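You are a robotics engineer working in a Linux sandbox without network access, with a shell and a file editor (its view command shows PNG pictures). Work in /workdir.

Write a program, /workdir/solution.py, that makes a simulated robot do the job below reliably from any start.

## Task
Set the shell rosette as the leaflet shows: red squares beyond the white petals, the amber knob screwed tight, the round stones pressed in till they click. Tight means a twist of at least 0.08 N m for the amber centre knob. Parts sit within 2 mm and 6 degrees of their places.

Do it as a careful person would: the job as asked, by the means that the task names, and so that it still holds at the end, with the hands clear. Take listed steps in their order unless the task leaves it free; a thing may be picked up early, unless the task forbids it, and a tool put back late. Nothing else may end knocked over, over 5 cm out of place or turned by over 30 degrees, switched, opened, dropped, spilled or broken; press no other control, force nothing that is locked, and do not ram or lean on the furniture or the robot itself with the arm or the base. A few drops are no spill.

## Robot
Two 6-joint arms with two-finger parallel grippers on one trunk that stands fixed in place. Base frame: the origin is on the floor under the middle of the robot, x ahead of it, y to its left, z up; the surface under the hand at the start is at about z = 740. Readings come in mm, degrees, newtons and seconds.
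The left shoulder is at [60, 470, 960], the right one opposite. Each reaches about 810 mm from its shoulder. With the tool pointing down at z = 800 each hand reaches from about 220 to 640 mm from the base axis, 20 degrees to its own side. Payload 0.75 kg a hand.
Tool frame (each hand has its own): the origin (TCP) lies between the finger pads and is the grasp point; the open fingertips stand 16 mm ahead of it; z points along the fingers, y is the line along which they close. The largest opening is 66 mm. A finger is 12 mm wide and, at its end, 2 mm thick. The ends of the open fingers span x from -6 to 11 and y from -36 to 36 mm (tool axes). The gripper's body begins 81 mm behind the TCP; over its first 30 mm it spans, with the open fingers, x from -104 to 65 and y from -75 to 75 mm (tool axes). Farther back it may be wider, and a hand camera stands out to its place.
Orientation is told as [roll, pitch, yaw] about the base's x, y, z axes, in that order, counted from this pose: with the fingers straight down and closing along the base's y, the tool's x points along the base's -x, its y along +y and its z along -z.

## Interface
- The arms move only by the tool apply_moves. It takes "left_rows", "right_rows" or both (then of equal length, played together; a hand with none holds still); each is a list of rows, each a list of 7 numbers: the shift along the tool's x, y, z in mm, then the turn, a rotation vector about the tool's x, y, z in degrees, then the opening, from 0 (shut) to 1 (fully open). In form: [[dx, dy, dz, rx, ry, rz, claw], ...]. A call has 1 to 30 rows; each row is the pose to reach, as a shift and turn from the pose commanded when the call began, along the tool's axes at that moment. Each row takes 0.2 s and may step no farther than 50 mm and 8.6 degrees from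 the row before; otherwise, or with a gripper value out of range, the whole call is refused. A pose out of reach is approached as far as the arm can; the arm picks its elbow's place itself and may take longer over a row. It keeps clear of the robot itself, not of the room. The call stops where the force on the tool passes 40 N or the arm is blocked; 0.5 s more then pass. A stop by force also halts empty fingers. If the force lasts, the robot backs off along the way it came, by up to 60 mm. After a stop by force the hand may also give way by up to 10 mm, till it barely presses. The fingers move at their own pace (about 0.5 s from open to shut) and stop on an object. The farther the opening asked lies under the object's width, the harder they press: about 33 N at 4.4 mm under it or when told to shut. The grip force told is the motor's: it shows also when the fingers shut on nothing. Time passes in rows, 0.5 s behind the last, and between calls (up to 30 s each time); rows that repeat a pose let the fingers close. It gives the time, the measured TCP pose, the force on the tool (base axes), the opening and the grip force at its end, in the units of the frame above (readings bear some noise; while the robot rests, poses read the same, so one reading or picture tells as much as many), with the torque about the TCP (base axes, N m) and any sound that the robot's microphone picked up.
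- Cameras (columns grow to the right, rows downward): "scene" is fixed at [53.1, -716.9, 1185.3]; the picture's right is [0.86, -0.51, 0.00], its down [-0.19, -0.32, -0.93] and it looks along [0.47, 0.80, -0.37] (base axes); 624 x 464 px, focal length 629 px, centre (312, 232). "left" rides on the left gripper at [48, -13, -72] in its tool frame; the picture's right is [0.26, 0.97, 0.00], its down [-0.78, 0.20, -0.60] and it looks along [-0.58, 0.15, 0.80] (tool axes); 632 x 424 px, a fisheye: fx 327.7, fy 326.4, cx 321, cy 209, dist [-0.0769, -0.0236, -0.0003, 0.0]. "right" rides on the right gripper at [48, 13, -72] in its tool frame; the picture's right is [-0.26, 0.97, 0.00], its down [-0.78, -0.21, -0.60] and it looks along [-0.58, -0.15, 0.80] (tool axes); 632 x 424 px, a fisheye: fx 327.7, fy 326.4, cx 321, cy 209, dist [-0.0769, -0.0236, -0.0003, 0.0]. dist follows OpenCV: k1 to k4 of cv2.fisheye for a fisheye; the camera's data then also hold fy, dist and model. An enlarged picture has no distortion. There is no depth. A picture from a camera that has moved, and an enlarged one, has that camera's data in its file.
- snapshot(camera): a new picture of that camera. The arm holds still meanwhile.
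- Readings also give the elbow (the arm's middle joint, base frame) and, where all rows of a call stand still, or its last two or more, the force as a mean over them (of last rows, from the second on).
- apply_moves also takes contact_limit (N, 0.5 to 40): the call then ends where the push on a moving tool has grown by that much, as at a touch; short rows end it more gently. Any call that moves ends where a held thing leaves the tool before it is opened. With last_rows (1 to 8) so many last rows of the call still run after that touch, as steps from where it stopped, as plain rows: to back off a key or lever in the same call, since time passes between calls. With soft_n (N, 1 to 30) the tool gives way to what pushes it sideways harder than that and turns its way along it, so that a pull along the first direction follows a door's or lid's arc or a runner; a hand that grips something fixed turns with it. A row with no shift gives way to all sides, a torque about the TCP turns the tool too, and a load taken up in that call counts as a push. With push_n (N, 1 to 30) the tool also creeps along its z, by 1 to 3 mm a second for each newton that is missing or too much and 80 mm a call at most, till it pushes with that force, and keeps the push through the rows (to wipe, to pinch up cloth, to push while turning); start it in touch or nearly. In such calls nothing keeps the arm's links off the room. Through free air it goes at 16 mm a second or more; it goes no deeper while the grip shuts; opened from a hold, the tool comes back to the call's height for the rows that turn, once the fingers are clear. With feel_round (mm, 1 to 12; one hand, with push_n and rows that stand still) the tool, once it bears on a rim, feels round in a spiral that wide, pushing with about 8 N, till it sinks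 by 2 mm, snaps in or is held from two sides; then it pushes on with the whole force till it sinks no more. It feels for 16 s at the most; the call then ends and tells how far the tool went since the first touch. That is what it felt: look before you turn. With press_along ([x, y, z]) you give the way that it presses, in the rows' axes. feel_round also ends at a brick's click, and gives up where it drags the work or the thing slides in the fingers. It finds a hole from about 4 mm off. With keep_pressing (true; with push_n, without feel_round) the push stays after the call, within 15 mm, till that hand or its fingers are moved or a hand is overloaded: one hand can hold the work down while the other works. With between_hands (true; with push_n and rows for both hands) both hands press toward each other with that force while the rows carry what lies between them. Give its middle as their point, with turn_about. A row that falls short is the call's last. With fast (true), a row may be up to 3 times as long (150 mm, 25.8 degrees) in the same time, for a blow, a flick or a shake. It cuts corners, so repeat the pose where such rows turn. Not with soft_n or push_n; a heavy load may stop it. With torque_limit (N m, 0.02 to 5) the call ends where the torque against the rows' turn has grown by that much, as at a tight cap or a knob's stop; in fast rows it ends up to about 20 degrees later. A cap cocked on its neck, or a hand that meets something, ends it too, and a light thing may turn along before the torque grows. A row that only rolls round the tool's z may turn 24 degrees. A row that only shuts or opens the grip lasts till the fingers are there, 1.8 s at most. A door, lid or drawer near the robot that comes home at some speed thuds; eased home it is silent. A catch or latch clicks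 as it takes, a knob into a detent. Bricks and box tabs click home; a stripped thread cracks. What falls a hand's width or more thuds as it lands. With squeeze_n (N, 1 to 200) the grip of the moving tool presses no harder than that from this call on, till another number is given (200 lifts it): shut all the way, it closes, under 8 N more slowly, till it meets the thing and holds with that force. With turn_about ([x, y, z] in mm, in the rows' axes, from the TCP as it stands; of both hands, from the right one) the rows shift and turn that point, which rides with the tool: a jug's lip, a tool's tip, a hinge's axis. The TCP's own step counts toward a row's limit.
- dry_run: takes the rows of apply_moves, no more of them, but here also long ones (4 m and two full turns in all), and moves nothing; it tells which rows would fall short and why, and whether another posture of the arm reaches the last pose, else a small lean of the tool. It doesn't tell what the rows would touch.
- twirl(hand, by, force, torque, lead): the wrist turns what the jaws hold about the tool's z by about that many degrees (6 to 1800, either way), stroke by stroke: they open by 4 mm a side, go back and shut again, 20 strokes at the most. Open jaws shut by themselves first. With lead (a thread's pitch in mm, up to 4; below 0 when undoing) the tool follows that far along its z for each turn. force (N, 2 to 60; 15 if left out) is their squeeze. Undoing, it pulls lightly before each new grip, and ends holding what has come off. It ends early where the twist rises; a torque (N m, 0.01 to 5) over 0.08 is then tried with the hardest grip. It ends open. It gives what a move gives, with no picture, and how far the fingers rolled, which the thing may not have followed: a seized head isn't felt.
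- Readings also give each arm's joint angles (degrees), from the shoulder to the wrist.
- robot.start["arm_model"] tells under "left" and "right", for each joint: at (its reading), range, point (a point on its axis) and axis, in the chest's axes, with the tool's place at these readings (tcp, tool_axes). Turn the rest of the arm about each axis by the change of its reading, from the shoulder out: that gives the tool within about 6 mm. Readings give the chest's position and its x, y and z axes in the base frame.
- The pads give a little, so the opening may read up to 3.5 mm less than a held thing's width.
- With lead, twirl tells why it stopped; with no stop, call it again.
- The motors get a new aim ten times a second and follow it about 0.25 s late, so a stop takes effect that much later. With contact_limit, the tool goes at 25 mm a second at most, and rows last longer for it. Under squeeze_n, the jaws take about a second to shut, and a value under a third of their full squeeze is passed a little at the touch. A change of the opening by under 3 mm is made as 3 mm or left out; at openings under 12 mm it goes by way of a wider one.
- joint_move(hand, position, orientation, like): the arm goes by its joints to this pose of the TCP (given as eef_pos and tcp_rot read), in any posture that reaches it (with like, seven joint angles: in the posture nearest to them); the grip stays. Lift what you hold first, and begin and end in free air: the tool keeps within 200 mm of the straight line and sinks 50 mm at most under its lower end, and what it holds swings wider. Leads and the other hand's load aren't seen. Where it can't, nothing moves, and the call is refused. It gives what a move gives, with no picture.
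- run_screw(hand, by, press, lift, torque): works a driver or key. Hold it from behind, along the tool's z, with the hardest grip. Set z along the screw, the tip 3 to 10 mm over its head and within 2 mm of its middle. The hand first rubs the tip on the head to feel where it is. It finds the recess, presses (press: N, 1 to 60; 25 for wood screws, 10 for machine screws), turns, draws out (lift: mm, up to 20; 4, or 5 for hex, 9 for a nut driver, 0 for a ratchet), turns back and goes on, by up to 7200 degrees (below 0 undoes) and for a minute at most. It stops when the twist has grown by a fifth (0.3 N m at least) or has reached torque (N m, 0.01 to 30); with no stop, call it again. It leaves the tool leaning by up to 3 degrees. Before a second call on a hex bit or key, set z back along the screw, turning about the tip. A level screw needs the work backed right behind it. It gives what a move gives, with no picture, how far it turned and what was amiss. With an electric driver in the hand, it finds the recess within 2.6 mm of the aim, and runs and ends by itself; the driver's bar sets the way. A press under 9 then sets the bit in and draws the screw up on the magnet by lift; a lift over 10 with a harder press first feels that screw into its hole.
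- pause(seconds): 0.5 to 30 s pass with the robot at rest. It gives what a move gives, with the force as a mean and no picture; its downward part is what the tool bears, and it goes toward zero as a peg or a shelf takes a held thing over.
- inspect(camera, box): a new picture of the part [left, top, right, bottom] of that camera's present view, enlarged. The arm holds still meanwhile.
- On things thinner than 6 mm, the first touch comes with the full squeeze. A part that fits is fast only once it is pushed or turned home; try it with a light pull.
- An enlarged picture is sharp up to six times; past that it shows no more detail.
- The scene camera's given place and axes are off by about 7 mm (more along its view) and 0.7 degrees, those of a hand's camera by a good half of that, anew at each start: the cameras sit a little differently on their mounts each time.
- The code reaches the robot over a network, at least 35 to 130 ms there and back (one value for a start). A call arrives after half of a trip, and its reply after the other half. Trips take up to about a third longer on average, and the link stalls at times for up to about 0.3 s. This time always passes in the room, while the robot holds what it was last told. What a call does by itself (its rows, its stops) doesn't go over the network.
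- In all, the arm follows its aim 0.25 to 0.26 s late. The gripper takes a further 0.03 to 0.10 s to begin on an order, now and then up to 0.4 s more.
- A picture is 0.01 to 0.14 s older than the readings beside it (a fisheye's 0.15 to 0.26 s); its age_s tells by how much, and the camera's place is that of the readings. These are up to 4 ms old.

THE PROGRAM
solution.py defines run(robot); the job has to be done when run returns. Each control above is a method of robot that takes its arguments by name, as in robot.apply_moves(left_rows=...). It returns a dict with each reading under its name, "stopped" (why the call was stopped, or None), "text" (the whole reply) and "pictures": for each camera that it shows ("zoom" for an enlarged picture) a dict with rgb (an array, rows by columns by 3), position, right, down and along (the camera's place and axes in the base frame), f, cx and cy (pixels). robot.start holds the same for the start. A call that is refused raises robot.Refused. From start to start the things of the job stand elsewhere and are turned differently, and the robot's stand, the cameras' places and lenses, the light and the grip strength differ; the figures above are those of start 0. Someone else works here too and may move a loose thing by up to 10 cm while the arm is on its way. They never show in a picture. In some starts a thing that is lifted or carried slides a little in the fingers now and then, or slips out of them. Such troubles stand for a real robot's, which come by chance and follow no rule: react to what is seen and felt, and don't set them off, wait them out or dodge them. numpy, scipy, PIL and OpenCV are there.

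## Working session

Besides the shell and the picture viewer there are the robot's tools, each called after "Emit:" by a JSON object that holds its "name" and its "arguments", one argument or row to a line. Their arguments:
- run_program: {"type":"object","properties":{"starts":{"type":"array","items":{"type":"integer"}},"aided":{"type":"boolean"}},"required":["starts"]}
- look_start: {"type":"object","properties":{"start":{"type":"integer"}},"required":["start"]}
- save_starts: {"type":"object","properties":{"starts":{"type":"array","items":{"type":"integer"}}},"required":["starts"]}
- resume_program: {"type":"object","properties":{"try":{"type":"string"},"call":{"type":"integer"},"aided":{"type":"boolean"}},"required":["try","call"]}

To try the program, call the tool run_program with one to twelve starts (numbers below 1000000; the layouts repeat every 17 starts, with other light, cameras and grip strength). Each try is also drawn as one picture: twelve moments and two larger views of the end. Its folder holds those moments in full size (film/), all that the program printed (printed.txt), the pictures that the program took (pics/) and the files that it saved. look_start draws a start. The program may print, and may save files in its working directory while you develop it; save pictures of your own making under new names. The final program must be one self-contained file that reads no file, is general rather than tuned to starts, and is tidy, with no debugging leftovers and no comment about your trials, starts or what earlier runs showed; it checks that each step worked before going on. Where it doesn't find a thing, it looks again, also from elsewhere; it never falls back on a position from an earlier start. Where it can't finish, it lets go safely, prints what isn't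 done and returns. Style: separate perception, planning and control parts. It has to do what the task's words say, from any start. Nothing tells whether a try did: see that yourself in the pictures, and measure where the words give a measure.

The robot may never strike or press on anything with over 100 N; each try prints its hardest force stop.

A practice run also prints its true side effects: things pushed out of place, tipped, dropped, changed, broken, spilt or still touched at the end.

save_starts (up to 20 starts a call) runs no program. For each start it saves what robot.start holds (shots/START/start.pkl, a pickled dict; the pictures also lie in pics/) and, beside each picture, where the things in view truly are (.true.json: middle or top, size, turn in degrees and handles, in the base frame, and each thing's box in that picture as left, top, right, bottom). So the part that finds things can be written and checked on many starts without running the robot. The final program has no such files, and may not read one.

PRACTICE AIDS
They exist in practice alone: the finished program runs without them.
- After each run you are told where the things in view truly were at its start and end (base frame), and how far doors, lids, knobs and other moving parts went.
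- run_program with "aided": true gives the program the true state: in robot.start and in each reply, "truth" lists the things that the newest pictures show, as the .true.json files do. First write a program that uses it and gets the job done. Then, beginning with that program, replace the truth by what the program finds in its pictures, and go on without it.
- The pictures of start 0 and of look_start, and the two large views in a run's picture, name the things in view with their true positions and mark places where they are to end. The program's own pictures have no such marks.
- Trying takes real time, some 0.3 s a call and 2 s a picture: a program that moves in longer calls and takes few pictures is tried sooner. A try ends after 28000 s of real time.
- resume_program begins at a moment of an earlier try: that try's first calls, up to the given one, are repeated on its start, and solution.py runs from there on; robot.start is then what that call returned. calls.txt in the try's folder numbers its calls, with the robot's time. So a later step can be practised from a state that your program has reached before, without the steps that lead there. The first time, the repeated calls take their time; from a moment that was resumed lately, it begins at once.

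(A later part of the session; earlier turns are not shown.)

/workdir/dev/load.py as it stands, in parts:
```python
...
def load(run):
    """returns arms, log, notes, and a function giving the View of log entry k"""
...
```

```bash
cd /workdir; for s in 0 8; do echo "--- $s"; grep -v " stock \|stroke" runs/026_start$s/trace.txt | grep -B7 -A1 "SETBACK\|sync\|!! None" | cut -c1-150; done | head -190
```

```text
--- 0
 242 settled 1 [-0.2 -0.1 0.0] 0.74
 243 shut 26.80 27.84 [0.3 0.0 0.4]
 254 plaque [-1.7 1.3 0.3 -0.4 0.2 0.4]
 254 knob [0.1 -0.1 1.9] 0.51
 255 settled 0 [0.8 0.9 0.0] -1.06
 256 settled 1 [-0.7 0.3 -0.0] -0.84
 257 shut 26.30 27.84 [-0.1 0.8 -1.1]
 261 !! None stopped in row 12 (left hand): the torque grew by the amount asked; the commanded pose is 
 264 sync False [0.1 -3.0 -1.2 -0.1 0.6 0.5]
 268 plaque [-2.1 0.6 0.3 0.3 0.3 -0.0]
--
 297 ==== white [442.6 307.4 757.7] 0 3
 299 measure white 1 0.81 0.52 [444.9 306.4 750.4] [0.0 -0.0 1.0] 0.02
 299 plan left True tilt 0.02 0.00
 301 pick refit [-0.3 -0.6 1.1 -0.0 -0.0 0.3] 0.86
 302 settled 0 [-0.9 0.6 0.0] -0.99
 303 settled 1 [0.1 -0.5 0.0] 0.60
 304 shut 20.50 22.40 [0.3 -0.7 0.1]
 305 !! None stopped in row 7 (left hand): the held thing left the tool; the commanded pose is now the 
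 305 SETBACK the white petal slipped from the fingers
 305 sync False [0.1 -1.3 -0.4 -0.0 0.0 0.1]
 308 found plaque [-0.5 1.4 0.0 0.0 0.0 -0.6]
--
 341 ==== white [351.9 307.9 762.9] 1 2
 343 measure white 1 0.33 0.03 [340.6 304.5 767.1] [0.5 -0.8 -0.3] 28.81
 346 measure white 2 0.46 0.07 [347.4 301.9 761.0] [0.2 1.0 0.0] 0.06
 348 measure white 3 0.42 0.00 [353.9 311.8 761.2] [0.2 -1.0 -0.0] 0.13
 350 measure white 2 0.40 0.15 [355.1 311.7 760.6] [0.2 -1.0 -0.0] 0.07
 350 plan left False tilt 0.00 0.00
 352 pick refit [0.3 -1.7 0.1 -0.0 0.0 -0.9] 0.33
 352 SETBACK the white petal doesn't lie as it was seen
 354 found plaque [-0.9 0.5 0.0 0.0 0.0 -0.1]
--
 361 measure white 3 0.42 0.08 [354.9 312.7 761.3] [0.2 -1.0 0.0] 0.12
 363 measure white 2 0.48 0.18 [354.7 311.1 760.6] [0.2 -1.0 0.0] 0.09
 363 plan left False tilt 39.96 34.00
 365 pick refit [-0.1 1.5 1.2 0.0 0.0 -4.1] 0.53
 368 settled 2 [0.4 -0.4 -0.0] -0.41
 372 settled 4 [0.4 0.8 0.0] 0.35
 373 shut 29.20 39.10 [3.5 0.6 8.5]
 373 SETBACK the fingers didn't close as they should
 377 found plaque [1.1 0.2 0.0 0.0 0.0 0.1]
 377 ==== white [350.6 307.2 761.8] 3 2
 379 measure white 1 0.66 0.18 [353.1 314.7 760.4] [0.2 -1.0 0.0] 0.04
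 379 plan left False tilt 39.96 34.00
 381 pick refit [0.8 0.3 0.5 -0.0 -0.0 5.1] 0.27
 381 SETBACK the white petal doesn't lie as it was seen
 383 found plaque [-0.2 -0.0 0.0 0.0 0.0 -0.0]
--
 594 measure pink 2 0.38 0.09 [498.4 273.8 760.6] [0.2 1.0 -0.0] 0.08
 596 measure pink 2 0.53 0.17 [499.0 274.2 760.4] [0.2 1.0 -0.0] 0.07
 596 plan left False tilt 40.02 34.00
 600 pick refit [-1.4 -0.8 0.4 0.0 0.1 6.4] 0.46
 603 settled 2 [1.3 0.0 0.0] 1.65
 605 settled 2 [0.9 -0.2 0.0] 1.12
 606 shut 23.80 39.10 [7.3 -3.0 16.2]
 606 SETBACK the fingers didn't close as they should
 610 found plaque [-0.2 0.6 0.0 0.0 0.0 -0.0]
--
 706 ==== pink [488.4 293.3 757.2] 6 1
 708 measure pink 1 0.77 0.12 [488.6 292.7 750.5] [0.0 0.0 1.0] 0.03
 708 plan left True tilt 0.03 0.00
 710 pick refit [-0.5 0.4 0.7 -0.0 -0.0 0.3] 0.88
 711 settled 0 [-0.7 1.2 0.0] 1.09
 713 settled 2 [0.4 -0.0 0.0] 0.79
 714 shut 20.50 22.40 [1.0 0.3 0.5]
 716 !! None stopped in row 10 (left hand): the held thing left the tool; the commanded pose is now the
 716 SETBACK the arm was stopped on its way
 716 sync False [-0.0 -1.7 -0.2 -0.1 0.0 -0.0]
 719 found plaque [-0.2 0.3 0.0 0.0 0.0 -0.1]
--
 750 shut 20.50 22.40 [0.2 0.2 -1.1]
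 754 in hand [-0.1 -0.2 -0.7 -0.0 1.1 -0.1] 0.91
 754 plaque [-1.5 -0.4 -0.3 0.3 -0.2 -0.0]
 761 unsettled [0.6 -0.3 0.0] 2.65
 762 lowered [1.6 -0.6 3.8] 7.60 TRUE z 780 tilt 5
 763 pushed [1.1 1.1 2.3] 7.20 TRUE z 779 tilt 5
 765 ==== press left 0.00
 765 sync True [0.1 -0.2 -5.4 -0.1 5.5 0.2]
 768 plaque [-0.5 0.1 -0.3 0.3 -0.2 0.3]
--
1134 measure red 1 0.91 0.53 [517.4 -311.1 739.8] [0.0 0.0 1.0] 0.01
1134 plan right True tilt 10.00 10.00
1136 pick refit [-0.6 -0.3 -0.4 0.0 -0.0 0.1] 0.90
1137 settled 0 [0.1 0.6 0.0] -0.58
1138 settled 1 [-0.8 -0.4 0.0] -1.16
1139 shut 16.70 17.90 [-1.1 -0.5 -1.6]
1142 in hand [0.3 0.2 0.6 0.0 0.5 -0.0] 0.89
1142 SETBACK the plaque isn't where it was seen
1144 found plaque [0.3 0.5 0.0 0.0 0.0 0.0]
--
1208 press 5 [0.1 -2.0 -1.2] 14.90 TRUE z 777 tilt 0
1209 ==== blue [553.5 -129.9 757.7] 0 2
1211 measure blue 1 0.92 0.46 [552.0 -132.3 749.9] [0.0 -0.0 1.0] 0.01
1211 plan right True tilt 10.00 10.00
1213 pick refit [-0.6 -0.1 -0.3 0.0 -0.0 0.3] 0.93
1214 settled 0 [-0.8 0.3 0.0] -1.41
1220 unsettled [-1.1 0.6 0.0] -3.68
1220 SETBACK the fingers don't get down round their aim
1224 found plaque [-0.4 0.3 0.0 0.0 0.0 -0.0]
--- 8
 148 settled 4 [0.3 -0.1 0.0] -0.20
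 149 lowered [1.1 0.2 6.2] 5.60 
 160 plaque [-2.4 3.5 0.1 -0.3 0.1 0.2]
 160 knob [-0.0 0.1 5.6] 0.64
 161 settled 0 [-0.1 1.3 0.0] -0.55
 167 unsettled [-0.3 0.0 0.0] 2.65
 168 shut 26.60 27.84 [0.3 -0.5 3.0]
 178 SETBACK the arm was stopped on its way
 180 found plaque [-2.0 1.5 0.0 0.0 0.0 -0.6]
--
 231 settled 3 [0.0 0.8 0.0] 0.23
 232 shut 26.20 27.84 [0.5 0.6 0.5]
 243 plaque [-3.1 2.6 0.1 -0.3 0.2 0.7]
 243 knob [-0.0 0.1 1.3] 0.48
 244 settled 0 [-0.1 -0.8 0.0] -1.05
 250 unsettled [0.3 0.8 0.0] 1.83
 251 shut 26.20 27.84 [1.0 0.5 2.2]
 255 !! None stopped in row 13 (left hand): the torque grew by the amount asked; the commanded pose is 
 258 sync False [-0.1 -3.0 -1.2 0.0 0.6 1.0]
 262 plaque [-1.3 -0.2 -0.1 0.3 0.2 -0.3]
--
 268 tighten 2.00 160.00 26.20
 269 tighten 4.24 330.00 26.20
 270 tighten 7.51 320.00 26.60
 273 ==== white [355.1 295.2 757.7] 0 3
 275 measure white 1 0.93 0.18 [354.4 297.9 764.8] [-0.0 -0.0 -1.0] 0.03
 275 plan left False tilt 40.00 34.00
 278 pick refit [0.0 0.0 0.0 0.0 0.0 0.0] 0
 278 SETBACK the white petal doesn't lie as it was seen
 280 found plaque [-0.6 2.0 0.0 0.0 0.0 -0.9]
--
 393 settled 5 [0.3 -0.7 0.0] -0.52
 394 shut 36.00 39.10 [1.3 -0.2 -0.4]
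 397 in hand [0.0 0.0 0.0 0.0 0.0 0.0] 0
 399 down [1.4 -0.4 0.4]
 401 ==== white [354.4 297.9 758.1] 1 2
 403 measure: no patch
 405 measure: no patch
 405 SETBACK the white petal isn't where it was seen
 407 found plaque [-0.1 0.9 0.0 0.0 0.0 -0.1]
--
 452 shut 20.60 22.40 [-0.3 -0.9 -1.4]
 456 in hand [0.4 0.0 0.2 0.0 0.2 -0.2] 0.81
 456 plaque [-2.2 1.4 -0.6 -0.2 -0.1 -0.0]
 460 settled 3 [0.1 -0.5 0.0] -1.30
 461 lowered [1.2 -0.6 4.0] 6.90 TRUE z 781 tilt 4
 462 pushed [0.8 -0.2 3.5] 7.30 TRUE z 781 tilt 6
 464 ==== press left 2.50
 464 sync True [0.4 0.1 -6.6 -1.4 6.6 1.9]
 467 plaque [0.1 -0.1 -0.4 -0.0 -0.1 0.2]
--
 477 measure pink 2 0.74 0.06 [413.8 238.0 750.6] [0.0 -0.0 1.0] 0.04
 479 measure pink 3 0.77 0.09 [414.1 239.2 750.7] [0.0 -0.0 1.0] 0.06
 479 plan left True tilt 30.06 30.00
 482 pick refit [-3.5 0.9 0.2 0.0 -0.0 -0.3] 0.94
 483 settled 0 [-0.7 0.1 0.0] 1.29
 484 settled 1 [-0.5 -0.3 0.0] -0.02
 485 shut 20.30 22.40 [-0.9 -0.4 -0.4]
 487 !! None stopped in row 12 (left hand): the held thing left the tool; the commanded pose is now the
 487 SETBACK the arm was stopped on its way
 487 sync False [0.0 -1.3 -0.4 -0.1 0.0 0.0]
 490 found plaque [0.4 -1.3 0.0 0.0 0.0 -0.1]
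--
 495 pick refit [1.7 2.7 -1.4 -0.0 -0.0 -0.2] 0.81
 496 settled 0 [1.4 0.2 0.0] -1.05
 498 settled 2 [-0.6 -0.1 0.0] 1.11
 499 shut 37.40 39.10 [-0.0 -0.3 1.0]
 503 in hand [2.5 0.1 0.2 -0.0 -0.3 0.0] 0.18
 506 down [4.7 -1.1 21.9]
 508 ==== pink [631.9 255.0 757.7] 0 3
 508 sync True [-0.6 -0.7 -3.8 1.9 3.3 -4.3]
 511 measure pink 1 0.85 0.36 [628.4 253.9 745.0] [0.0 0.5 0.8] 31.87
--
 669 measure pink 2 0.93 0.05 [395.6 309.0 764.6] [-0.0 0.0 -1.0] 0.01
 672 measure pink 3 0.86 0.14 [395.5 307.7 750.9] [0.0 -0.0 1.0] 0.02
 672 plan left True tilt 0.02 0.00
 674 pick refit [-0.0 -0.1 0.6 -0.0 -0.0 -0.2] 0.91
 675 settled 0 [-0.9 0.3 0.0] 0.22
 676 settled 1 [-0.2 0.6 0.0] 0.80
 677 shut 20.60 22.40 [-0.0 0.7 0.3]
 678 !! None stopped in row 7 (left hand): the held thing left the tool; the commanded pose is now the 
 678 SETBACK the pink petal slipped from the fingers
 678 sync False [-0.0 -1.1 -0.3 0.1 0.0 -0.0]
 681 found plaque [-1.0 1.2 0.0 0.0 0.0 -0.1]
--
 854 shut 19.60 20.90 [1.3 0.3 0.6]
 857 in hand [0.8 0.1 -0.5 0.0 -0.2 -0.0] 0.91
 857 plaque [-0.2 0.3 0.9 0.4 0.2 0.1]
```

```bash
cd /workdir; cat > dev/txt.py <<'E'
import pickle,sys,glob,numpy as np
np.set_printoptions(precision=1,suppress=True,linewidth=200)
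d=glob.glob(f'runs/{sys.argv[1]}*')[0]; log=pickle.load(open(d+'/log.pkl','rb'))[0]
for n in range(int(sys.argv[2]),int(sys.argv[3])+1):
    name,kw,r=log[n]; a='left' if 'left_rows' in kw or kw.get('hand')=='left' else 'right'
    if name=='inspect': print(n,name); continue
    rows=np.array(kw.get(a+'_rows',[[0]]))
    print(n,name,len(rows),rows[-1],'->',r[a+'_eef_pos'],r[a+'_tcp_rot'],'F',r[a+'_ft_force'],r[a+'_finger_gap'],'t',r['time'],r['stopped'] or '', *[l for l in r['text'].split('\n') if len(sys.argv)>4 and not l.startswith(('left_','right_','time','chest'))])
E
python3 dev/txt.py 026_start0 761 767 v | cut -c1-600; python3 dev/txt.py 026_start8 460 466; python3 dev/txt.py 026_start8 166 179; python3 dev/txt.py 026_start0 601 608
```

```text
761 apply_moves 2 [-0.8  2.  -0.  -0.6 -0.2 -0.7  0. ] -> [456.9, 112.7, 802.0] [2.1, -2.8, -119.9] F [0.4, -0.4, -4.8] 20.5 t 1550.5  left joints allow a turn about the tool's z of: [90.0, -250.0]
762 apply_moves 11 [  4.  -12.5  33.8   3.6   0.7  -0.2   0. ] -> [456.0, 114.1, 794.1] [1.4, -2.6, -119.8] F [-6.9, 6.6, 7.6] 20.5 t 1553.3  left joints allow a turn about the tool's z of: [90.0, -250.0]
763 apply_moves 4 [ 0.3 -9.1  5.4  1.9  0.3  0.1  0. ] -> [455.6, 115.7, 792.6] [1.0, -2.6, -119.6] F [6.6, -2.9, 7.2] 20.5 t 1554.7  left joints allow a turn about the tool's z of: [90.0, -250.0]
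764 apply_moves 4 [0.  0.  0.  0.  0.  0.  0.4] -> [455.5, 115.6, 792.7] [1.0, -2.7, -119.5] F [3.7, -3.4, 0.2] 27.5 t 1556.5  left hand out of reach, approached as far as the arm can: row 1 (row 1: the arm can't take that pose from this posture; short by 0.0 mm and 3.0 degrees) left joints allow a turn about the tool's z of: [90.0, -250.0]
765 apply_moves 10 [  0.1  16.4 -60.7  -5.1  -0.7  -0.6   0.4] -> [455.5, 118.2, 820.2] [4.3, -3.0, -118.9] F [-1.4, 0.7, -6.4] 27.5 t 1559.1  left joints allow a turn about the tool's z of: [90.0, -250.0]
766 joint_move 1 [0] -> [455.4, 118.2, 819.8] [4.3, -3.0, -118.9] F [7.9, -6.8, 0.5] 27.5 t 1560.0 
767 apply_moves 5 [-8.7 -5.8  9.8  5.1  2.8  0.6  1. ] -> [449.9, 110.8, 822.4] [0.4, -0.3, -119.2] F [-2.7, 2.6, 2.9] 65.5 t 1561.6  left joints allow a turn about the tool's z of: [90.0, -250.0]
460 apply_moves 2 [ 1.4 -0.5 -0.   0.1  0.4 -0.3  0. ] -> [511.7, 111.8, 799.3] [1.2, 12.3, -175.4] F [3.2, -1.9, 3.2] 20.6 t 977.1 
461 apply_moves 5 [-5.  -2.8 11.2  0.8 -0.8  0.2  0. ] -> [511.8, 112.5, 795.6] [1.2, 12.4, -175.2] F [-7.0, 7.0, 6.9] 20.6 t 978.7 
462 apply_moves 3 [-7.1 -3.8  2.1  0.8 -1.4 -0.2  0. ] -> [511.4, 112.9, 795.1] [1.1, 12.3, -175.1] F [13.2, -10.0, 7.3] 20.6 t 979.9 
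463 apply_moves 4 [0.  0.  0.  0.  0.  0.  0.4] -> [511.5, 112.9, 795.3] [1.1, 12.3, -175.1] F [4.5, -4.4, 0.6] 28.7 t 981.8 
464 apply_moves 10 [ 23.4  11.2 -61.   -3.5   3.8  -0.2   0.4] -> [508.2, 111.6, 823.3] [3.6, 15.2, -174.8] F [6.7, -7.0, -5.8] 28.7 t 984.4 
465 joint_move 1 [0] -> [508.6, 111.7, 823.4] [3.6, 15.3, -174.8] F [6.8, -6.3, 0.2] 28.7 t 985.3 
466 apply_moves 7 [ -3.9  -3.3   7.2   7.  -11.2 -25.1   1. ] -> [507.3, 111.9, 826.2] [1.6, 3.1, -150.2] F [-15.3, 11.8, 0.3] 65.5 t 987.3 
166 apply_moves 5 [-9.8  2.8 28.6 -0.8 -2.8 -0.3  0.6] -> [487.5, 98.7, 795.7] [-0.9, 1.6, 115.1] F [-12.9, 12.3, 0.3] 37.8 t 375.3 
167 apply_moves 5 [  7.4  -1.4 -28.3   0.5   2.5   0.3   0.6] -> [487.4, 97.6, 800.6] [-0.7, 1.9, 114.7] F [7.9, -7.6, -5.1] 37.8 t 376.9 
168 apply_moves 4 [0. 0. 0. 0. 0. 0. 0.] -> [487.4, 97.7, 800.9] [-0.6, 2.0, 114.7] F [6.5, -5.4, -2.7] 26.6 t 378.5 
169 apply_moves 9 [-15.7   5.9  35.9  -1.7  -4.   -0.    0. ] -> [487.2, 97.5, 800.2] [-0.6, 2.1, 114.7] F [7.9, -7.5, 12.1] 26.6 t 380.9 
170 apply_moves 14 [ -0.    0.    0.   -0.   -0.  103.9   0. ] -> [488.4, 97.3, 799.9] [-2.0, -1.3, 11.0] F [15.3, -13.1, 13.1] 26.6 t 384.3 
171 apply_moves 14 [ -0.    0.    0.   -0.   -0.  103.8   0. ] -> [485.8, 95.8, 799.6] [1.4, -1.8, -92.8] F [-4.8, 1.5, 7.2] 26.6 t 387.8 
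172 apply_moves 14 [ -0.    0.    0.   -0.    0.  103.8   0. ] -> [484.4, 98.1, 799.0] [1.0, 1.3, 163.5] F [-3.0, 1.5, 9.5] 26.6 t 391.2 
173 apply_moves 6 [  6.7   5.1 -23.   -1.2   2.4   0.1   0. ] -> [484.2, 98.4, 799.4] [0.9, 1.2, 163.4] F [2.3, -2.0, 0.6] 26.6 t 393.0 
174 apply_moves 4 [0.  0.  0.  0.  0.  0.  0.6] -> [484.5, 98.6, 799.5] [0.8, 1.3, 163.4] F [1.9, -1.4, 0.6] 38.5 t 394.4 
175 apply_moves 7 [  6.    1.1 -40.7  -0.7   1.6  -0.1   0.6] -> [484.9, 98.5, 825.2] [1.0, 1.5, 163.4] F [-0.4, 0.2, -5.9] 38.5 t 396.4 
176 apply_moves 28 [   1.2   -0.1    0.1   -0.2    0.2 -118.2    1. ] -> [489.2, 97.5, 834.4] [1.7, -2.4, -78.8] F [1.1, -1.1, -3.8] 65.5 t 402.6 
177 apply_moves 28 [  -0.3    0.7    1.2   -0.3   -0.1 -117.9    1. ] -> [489.6, 97.2, 835.9] [-3.0, -0.6, 39.0] F [-7.8, 6.0, -3.3] 65.5 t 408.8 
178 apply_moves 19 [ -0.3  -0.4   0.8   0.1  -0.1 -75.8   1. ] -> [492.0, 96.4, 838.2] [-1.7, 3.2, 115.3] F [-4.1, 4.1, -2.0] 65.5 t 413.2 
179 apply_moves 8 [-14.2 -12.3 -45.7  -4.8  13.4  34.9   1. ] -> [492.7, 116.2, 872.4] [-1.6, 15.1, 79.7] F [14.3, -10.5, -1.8] 65.5 t 415.5 
601 apply_moves 4 [-3.5  2.4 -4.8 -5.5  0.6 -4.6  0.7] -> [509.0, 281.9, 784.1] [1.1, -40.0, -112.5] F [12.2, -1.8, -5.6] 49.0 t 1248.8 
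602 apply_moves 2 [-0.1 -4.9 -0.1  1.4 -0.  -0.   0.7] -> [505.3, 283.4, 784.5] [-0.1, -40.1, -112.2] F [4.2, -0.8, -5.0] 49.0 t 1249.8 
603 apply_moves 2 [-0.6  4.2 -0.  -1.2 -0.2  0.7  0.7] -> [508.0, 282.5, 784.7] [0.9, -40.0, -112.5] F [6.8, -2.2, -5.2] 49.0 t 1250.8 
604 apply_moves 6 [19.3 -9.1 25.6  1.7 -0.5 -1.6  0.7] -> [505.0, 283.0, 769.5] [0.8, -40.2, -112.6] F [-1.4, -0.1, 2.0] 49.0 t 1252.6 
605 apply_moves 4 [-11.8   8.8 -16.9  -2.1   0.6   0.8   0.7] -> [507.4, 282.4, 772.1] [0.9, -40.1, -111.9] F [3.1, -1.8, -5.6] 49.0 t 1254.0 
606 apply_moves 4 [0. 0. 0. 0. 0. 0. 0.] -> [512.8, 279.8, 787.3] [3.2, -40.1, -113.1] F [-0.2, -0.3, 5.3] 23.8 t 1255.6 
607 apply_moves 4 [0.  0.  0.  0.  0.  0.  0.5] -> [513.0, 279.8, 787.6] [3.2, -40.1, -113.2] F [-4.5, 0.8, -0.1] 31.3 t 1257.6 
608 apply_moves 7 [-25.5   4.5 -30.4  -1.    0.1   0.9   0.5] -> [513.5, 280.8, 811.9] [3.4, -39.7, -113.4] F [12.0, -2.4, -5.3] 31.3 t 1259.6 
```

```bash
cd /workdir; ls; wc -l src/*.py; cat solution.py; ls dev
```

```text
dev
pics
runs
shots
solution.py
src
start0
tmp
   148 src/a_geometry.py
   147 src/b_models.py
   204 src/c_plaque.py
   336 src/d_parts.py
   397 src/e_planning.py
   233 src/f_control.py
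   240 src/g_scout.py
   266 src/h_hands.py
   170 src/i_job.py
  2141 total
import sys; sys.path[:0]=['/workdir/src','/workdir/dev']
from harness import *
def run(robot): go(robot,most=8,limit=2400)
__pycache__
base.py
cal1.py
cal2.py
ed.py
fitfinger.py
fitparts.py
fitplaque.py
full.py
harness.py
kin.py
load.py
mont.py
p1.py
pic.py
pics.py
rec.py
s1.py
s2.py
t1.py
t10.py
t11.py
t12.py
t13.py
t14.py
t15.py
t16.py
t17.py
t2.py
t3.py
t4.py
t5.py
t6.py
t7.py
t8.py
t9.py
tjoint.py
tloc.py
tplan.py
txt.py
vis0.py
x1.py
```

```bash
cd /workdir; cat src/f_control.py
```

```text
from e_planning import *
# ======================================================================================
# Control: one arm with its hand and camera
# ======================================================================================


class Setback(Exception):
    """A step didn't work out; the bench has to be looked at again."""


class GiveUp(Exception):
    """The job can't be carried on."""


class Link:
    """The robot, its newest readings, and how many clicks it has heard."""

    def __init__(self, robot):
        self.robot, self.state, self.clicks = robot, robot.start, 0

    def call(self, name, **arguments):
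        try:
            reply = getattr(self.robot, name)(**arguments)
        except self.robot.Refused as refusal:
            raise Setback(f"the robot refused a call: {refusal}") from None
        if "left_eef_pos" in reply:
            self.state = reply
        heard = str(reply.get("heard"))
        self.clicks += "snap" in heard or "click" in heard
        if reply.get("heard") or reply.get("stopped"): trace("!!", reply.get("heard"), (reply.get("stopped") or "")[:90])
        return reply


class Arm:
    """Moves to true poses: it undoes the joints' reading errors and leads them by their friction."""

    ALL, SHOULDER, WRIST = np.ones(6, bool), np.arange(6) == 1, np.arange(6) > 2
    STIFFNESS = np.array([2.2, 4.6, 4.0, 0.6, 0.65, 0.2])  # N m per degree

    def __init__(self, link, name):
        start = link.robot.start
        self.link, self.name, self.side = link, name, 1 if name == "left" else -1
        self.kinematics = Kinematics(start["arm_model"][name], np.array(start["chest position"]))
        self.lens = start["pictures"][name]
        self.mount = inv(self.reading()) @ camera_pose(self.lens)
        self.errors, self.mat, self.finger_edges = np.zeros(15), None, np.zeros((2, 0, 3))
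        self.opening, self.load, self.last_read = FULL_GAP, None, (None, None)
        self.sense, self.trim = np.ones(6), np.zeros((2, 6))
        self.lose_aim()

    def value(self, key):
        return self.link.state[f"{self.name}_{key}"]

    def gap(self):
        return self.value("finger_gap")

    def reading(self):
        roll, pitch, yaw = self.value("tcp_rot")
        return frame(about(2, yaw) @ about(1, pitch) @ about(0, roll) @ DOWN, self.value("eef_pos"))

    def read(self):
        """The joints' readings, made finer with the help of the tool's."""
        if self.last_read[0] is not self.link.state:
            joints = self.kinematics.joints(self.reading())
            told = np.delete(self.value("joint angles"), 2) * np.where([1, 0, 0, 1, 0, 1], -self.side, 1)
            slopes = self.kinematics.slopes(joints)
            self.last_read = self.link.state, joints + np.linalg.solve(slopes.T @ slopes + np.eye(6), told - joints)
        return self.last_read[1]

    @property
    def eye(self):
        return nudged(self.mount, self.errors[6:12])

    def joints(self):
        return self.read() + self.errors[:6]

    def pose_at(self, joints):
        return shifted(self.kinematics.pose(joints), self.errors[12:])

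    def joints_for(self, pose):
        return self.kinematics.joints(shifted(pose, -self.errors[12:]))

    def pose(self):
        return self.pose_at(self.joints())

    def points(self):
        """Points all over the hand and on what it holds, in the tool's frame."""
        if self.load is None:
            return hand_points(max(self.gap(), self.opening))
        return np.vstack([hand_points(self.gap()), put(inv(self.load.grasp), self.load.part.shape.corners[::5])])

    def lead(self, joints, sense):
        """How far the aim has to stand off for the joints to arrive here, moving in that sense."""
        reach = norm((self.kinematics.links(joints)[1] - self.kinematics.shoulder)[:2])
        rising = np.array([0.14, np.interp(reach, [300, 600], [0, -0.42]), 0.07, 0.13, 0.1, 0.12])
        falling = np.array([-0.12, np.interp(reach, [150, 600], [-0.9, -3.1]), -0.65, -0.17, -0.22, -0.08])
        rising, falling = rising + self.trim[1], falling + self.trim[0]
        return (rising + falling + sense * (rising - falling)) / 2

    def lose_aim(self):
        self.aim, self.synced = self.read() + self.lead(self.read(), 0), False

    def adrift(self):
        """Whether the joints rest farther from their aim than friction explains."""
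        joints = self.read()
        play = (self.lead(joints, 1) - self.lead(joints, -1)) / 2
        return (np.abs(self.aim - joints - self.lead(joints, 0)) > play + 1.3).any()

    def sync(self):
        """Tells the motors an absolute aim, so that it is known again. Only in free air."""
        self.lose_aim()
        pose = self.kinematics.pose(self.aim)
        m = pose[:3, :3] @ DOWN
        angles = np.degrees([np.arctan2(m[2, 1], m[2, 2]), -np.arcsin(m[2, 0]), np.arctan2(m[1, 0], m[0, 0])])
        self.link.call("joint_move", hand=self.name, position=pose[:3, 3].tolist(),
                       orientation=angles.tolist(), like=self.value("joint angles"))
        self.synced = True

    def send(self, aims, **options):
        """Plays a list of joint aims, one row each; False when the robot stopped short."""
        poses = self.kinematics.pose(np.array(aims))
        while len(poses):
            steps = inv(self.kinematics.pose(self.aim)) @ poses[:30]
            rows = np.array([np.r_[step[:3, 3], rotvec(step), self.opening / FULL_GAP] for step in steps])
            rows = rows[:np.argmax(np.r_[norm(rows[:, 3:6]) > 120, True])]
            reply = self.link.call("apply_moves", **{self.name + "_rows": rows.tolist()}, **options)
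            if reply["stopped"]:
                self.lose_aim()
                return False
            self.aim, poses = self.kinematics.joints(poses[len(rows) - 1]), poses[len(rows):]
        return True

    def sweep(self, aims, pace, **options):
        """Takes the aim through some joint places, in rows of at most pace mm, and rests it at the last."""
        rows = [self.aim]
        for aim in aims:
            probe = self.kinematics.pose(np.linspace(rows[-1], aim, 9))
            moves = np.array([offset(a, b) for a, b in zip(probe, probe[1:])])
            count = np.ceil(8 * max(norm(moves[:, :3]).max() / pace, norm(moves[:, 3:]).max() / 8, 0.01))
            rows += list(np.linspace(rows[-1], aim, int(count) + 1)[1:])
        return self.send(rows[1:] + rows[-1:], **options)

    def follow(self, path, pace=40.0, moving=ALL, bias=0, **options):
        """Takes some or all of the joints through a list of true places; long moves refine their lead."""
        aims, here, run = [], self.joints(), np.zeros(6)
        for goal in path:
            change = (goal - here) * moving
            self.sense = np.where(np.abs(change) > 0.02, np.sign(change), self.sense)
            run = np.where(run * self.sense > 0, run, 0) + change
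            aims.append(np.where(moving, goal - self.errors[:6] + self.lead(goal, self.sense) + bias, self.aim))
            here = goal
        done = self.sweep(aims, pace, **options)
        if done and self.synced and not self.adrift():
            self.trim[(self.sense > 0) * 1, range(6)] += 0.3 * np.clip(here - self.joints(), -0.4, 0.4) * (np.abs(run) > 1.2)
            self.trim = np.clip(self.trim, -0.8, 0.8)
        return done

    def glide(self, goal, pace=8.0):
        """Goes to a pose along a straight line."""
        start = self.pose()
        change = offset(start, goal)
        count = int(np.ceil(max(norm(change[:3]) / 12, norm(change[3:]) / 6, 0.01)))
        return self.follow([self.joints_for(nudged(start, change * k / count)) for k in range(1, count + 1)], pace)

    def miss(self, goal):
        """Where the fingertips are, counted from where a pose would have them."""
        return put(self.pose(), TIP) - put(goal, TIP)

    def posture_near(self, goal):
        """Joints that bring the fingertips to a goal close by, with the coarse waist and elbow at rest."""
        joints, fine, tip = self.joints(), self.SHOULDER | self.WRIST, frame(place=TIP)
        weights = np.repeat([1, 0.3], 3)
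        for _ in range(2):
            slopes = weights[:, None] * self.kinematics.slopes(joints, TIP)[:, fine]
            joints[fine] += np.linalg.lstsq(slopes, weights * offset(self.pose_at(joints) @ tip, goal @ tip))[0]
        return joints

    def settle(self, goal, tolerance, leeway, rise=0.0, tries=6):
        """Lines the fingertips up so that the shoulder alone would take them to a goal, rise mm below."""
        bias = np.zeros(6)
        for attempt in range(tries + 1):
            miss, arc = self.miss(goal), self.kinematics.slopes(self.joints(), TIP)[:3, 1]
            astray = abs(miss[2] - rise) > leeway
            if not astray and norm(miss - arc * miss[2] / arc[2]) < tolerance:
                trace("settled", attempt, miss - arc * miss[2] / arc[2], miss[2] - rise)
                return True
            joints = self.posture_near(goal) + self.SHOULDER * rise / arc[2]
            moving = self.WRIST | self.SHOULDER * astray
            if attempt == tries or not self.follow([joints], 8, moving, bias):
                trace("unsettled", miss - arc * miss[2] / arc[2], miss[2] - rise)
                return False
            bias += 0.6 * moving * np.clip(joints - self.joints(), -0.3, 0.3)

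    def lower(self, depth):
        """Lowers the fingertips with the shoulder alone, till they touch or are that much deeper."""
        joints = self.joints()
        return self.follow([joints - self.SHOULDER * depth / self.kinematics.slopes(joints, TIP)[2, 1]], 4, self.SHOULDER)

    def push(self, force):
        """Bears on what the fingertips touch with about this force, in newtons along the base's axes."""
        torques = np.degrees(self.kinematics.slopes(self.read(), TIP)[:3].T @ force) / 1000
        sense = np.clip(3 * torques / self.STIFFNESS, -1, 1)
        aim = self.read() + self.lead(self.read(), sense) + torques / self.STIFFNESS
        return self.sweep([np.r_[aim[:5], self.aim[5]]], 5)

    def roll(self, angle, **options):
        """Turns the wrist alone to an angle."""
        return self.sweep([np.r_[self.aim[:5], angle - self.errors[5]]], 40, **options)

    def grip(self, opening):
        self.opening = min(opening, FULL_GAP)
        return self.send([self.aim] * 4)

    def lens_pixels(self, points):
        """Places of base frame points in the hand camera's fisheye picture."""
        local = put(inv(self.pose() @ self.eye), points)
        radius = norm(local[..., :2]) + 1e-9
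        angle = np.minimum(np.arctan2(radius, local[..., 2]), 1.3)
        bent = angle * np.polyval(np.r_[self.lens["dist"][::-1], 1], angle ** 2)
        scale = np.array([self.lens["f"], self.lens["fy"]])
        return [self.lens["cx"], self.lens["cy"]] + scale * local[..., :2] * (bent / radius)[..., None]

    def look(self, points=None, margin=10):
        """An enlarged picture that holds the given points, or the camera's widest plain view."""
        height, width = self.lens["rgb"].shape[:2]
        low, high = np.array([width - height, 0]) / 2, np.array([width + height, 2 * height]) / 2
        if points is not None:
            pixels = self.lens_pixels(points)
            side = np.clip(np.ptp(pixels, axis=0).max() + 2 * margin, 100, height)
            low = np.clip((pixels.min(0) + pixels.max(0) - side) / 2, [70, 0], [width - 70 - side, height - side])
            high = low + side
        box = [int(round(v)) for v in (*low, *high)]
        return View(self.link.call("inspect", camera=self.name, box=box)["pictures"]["zoom"], self)
```

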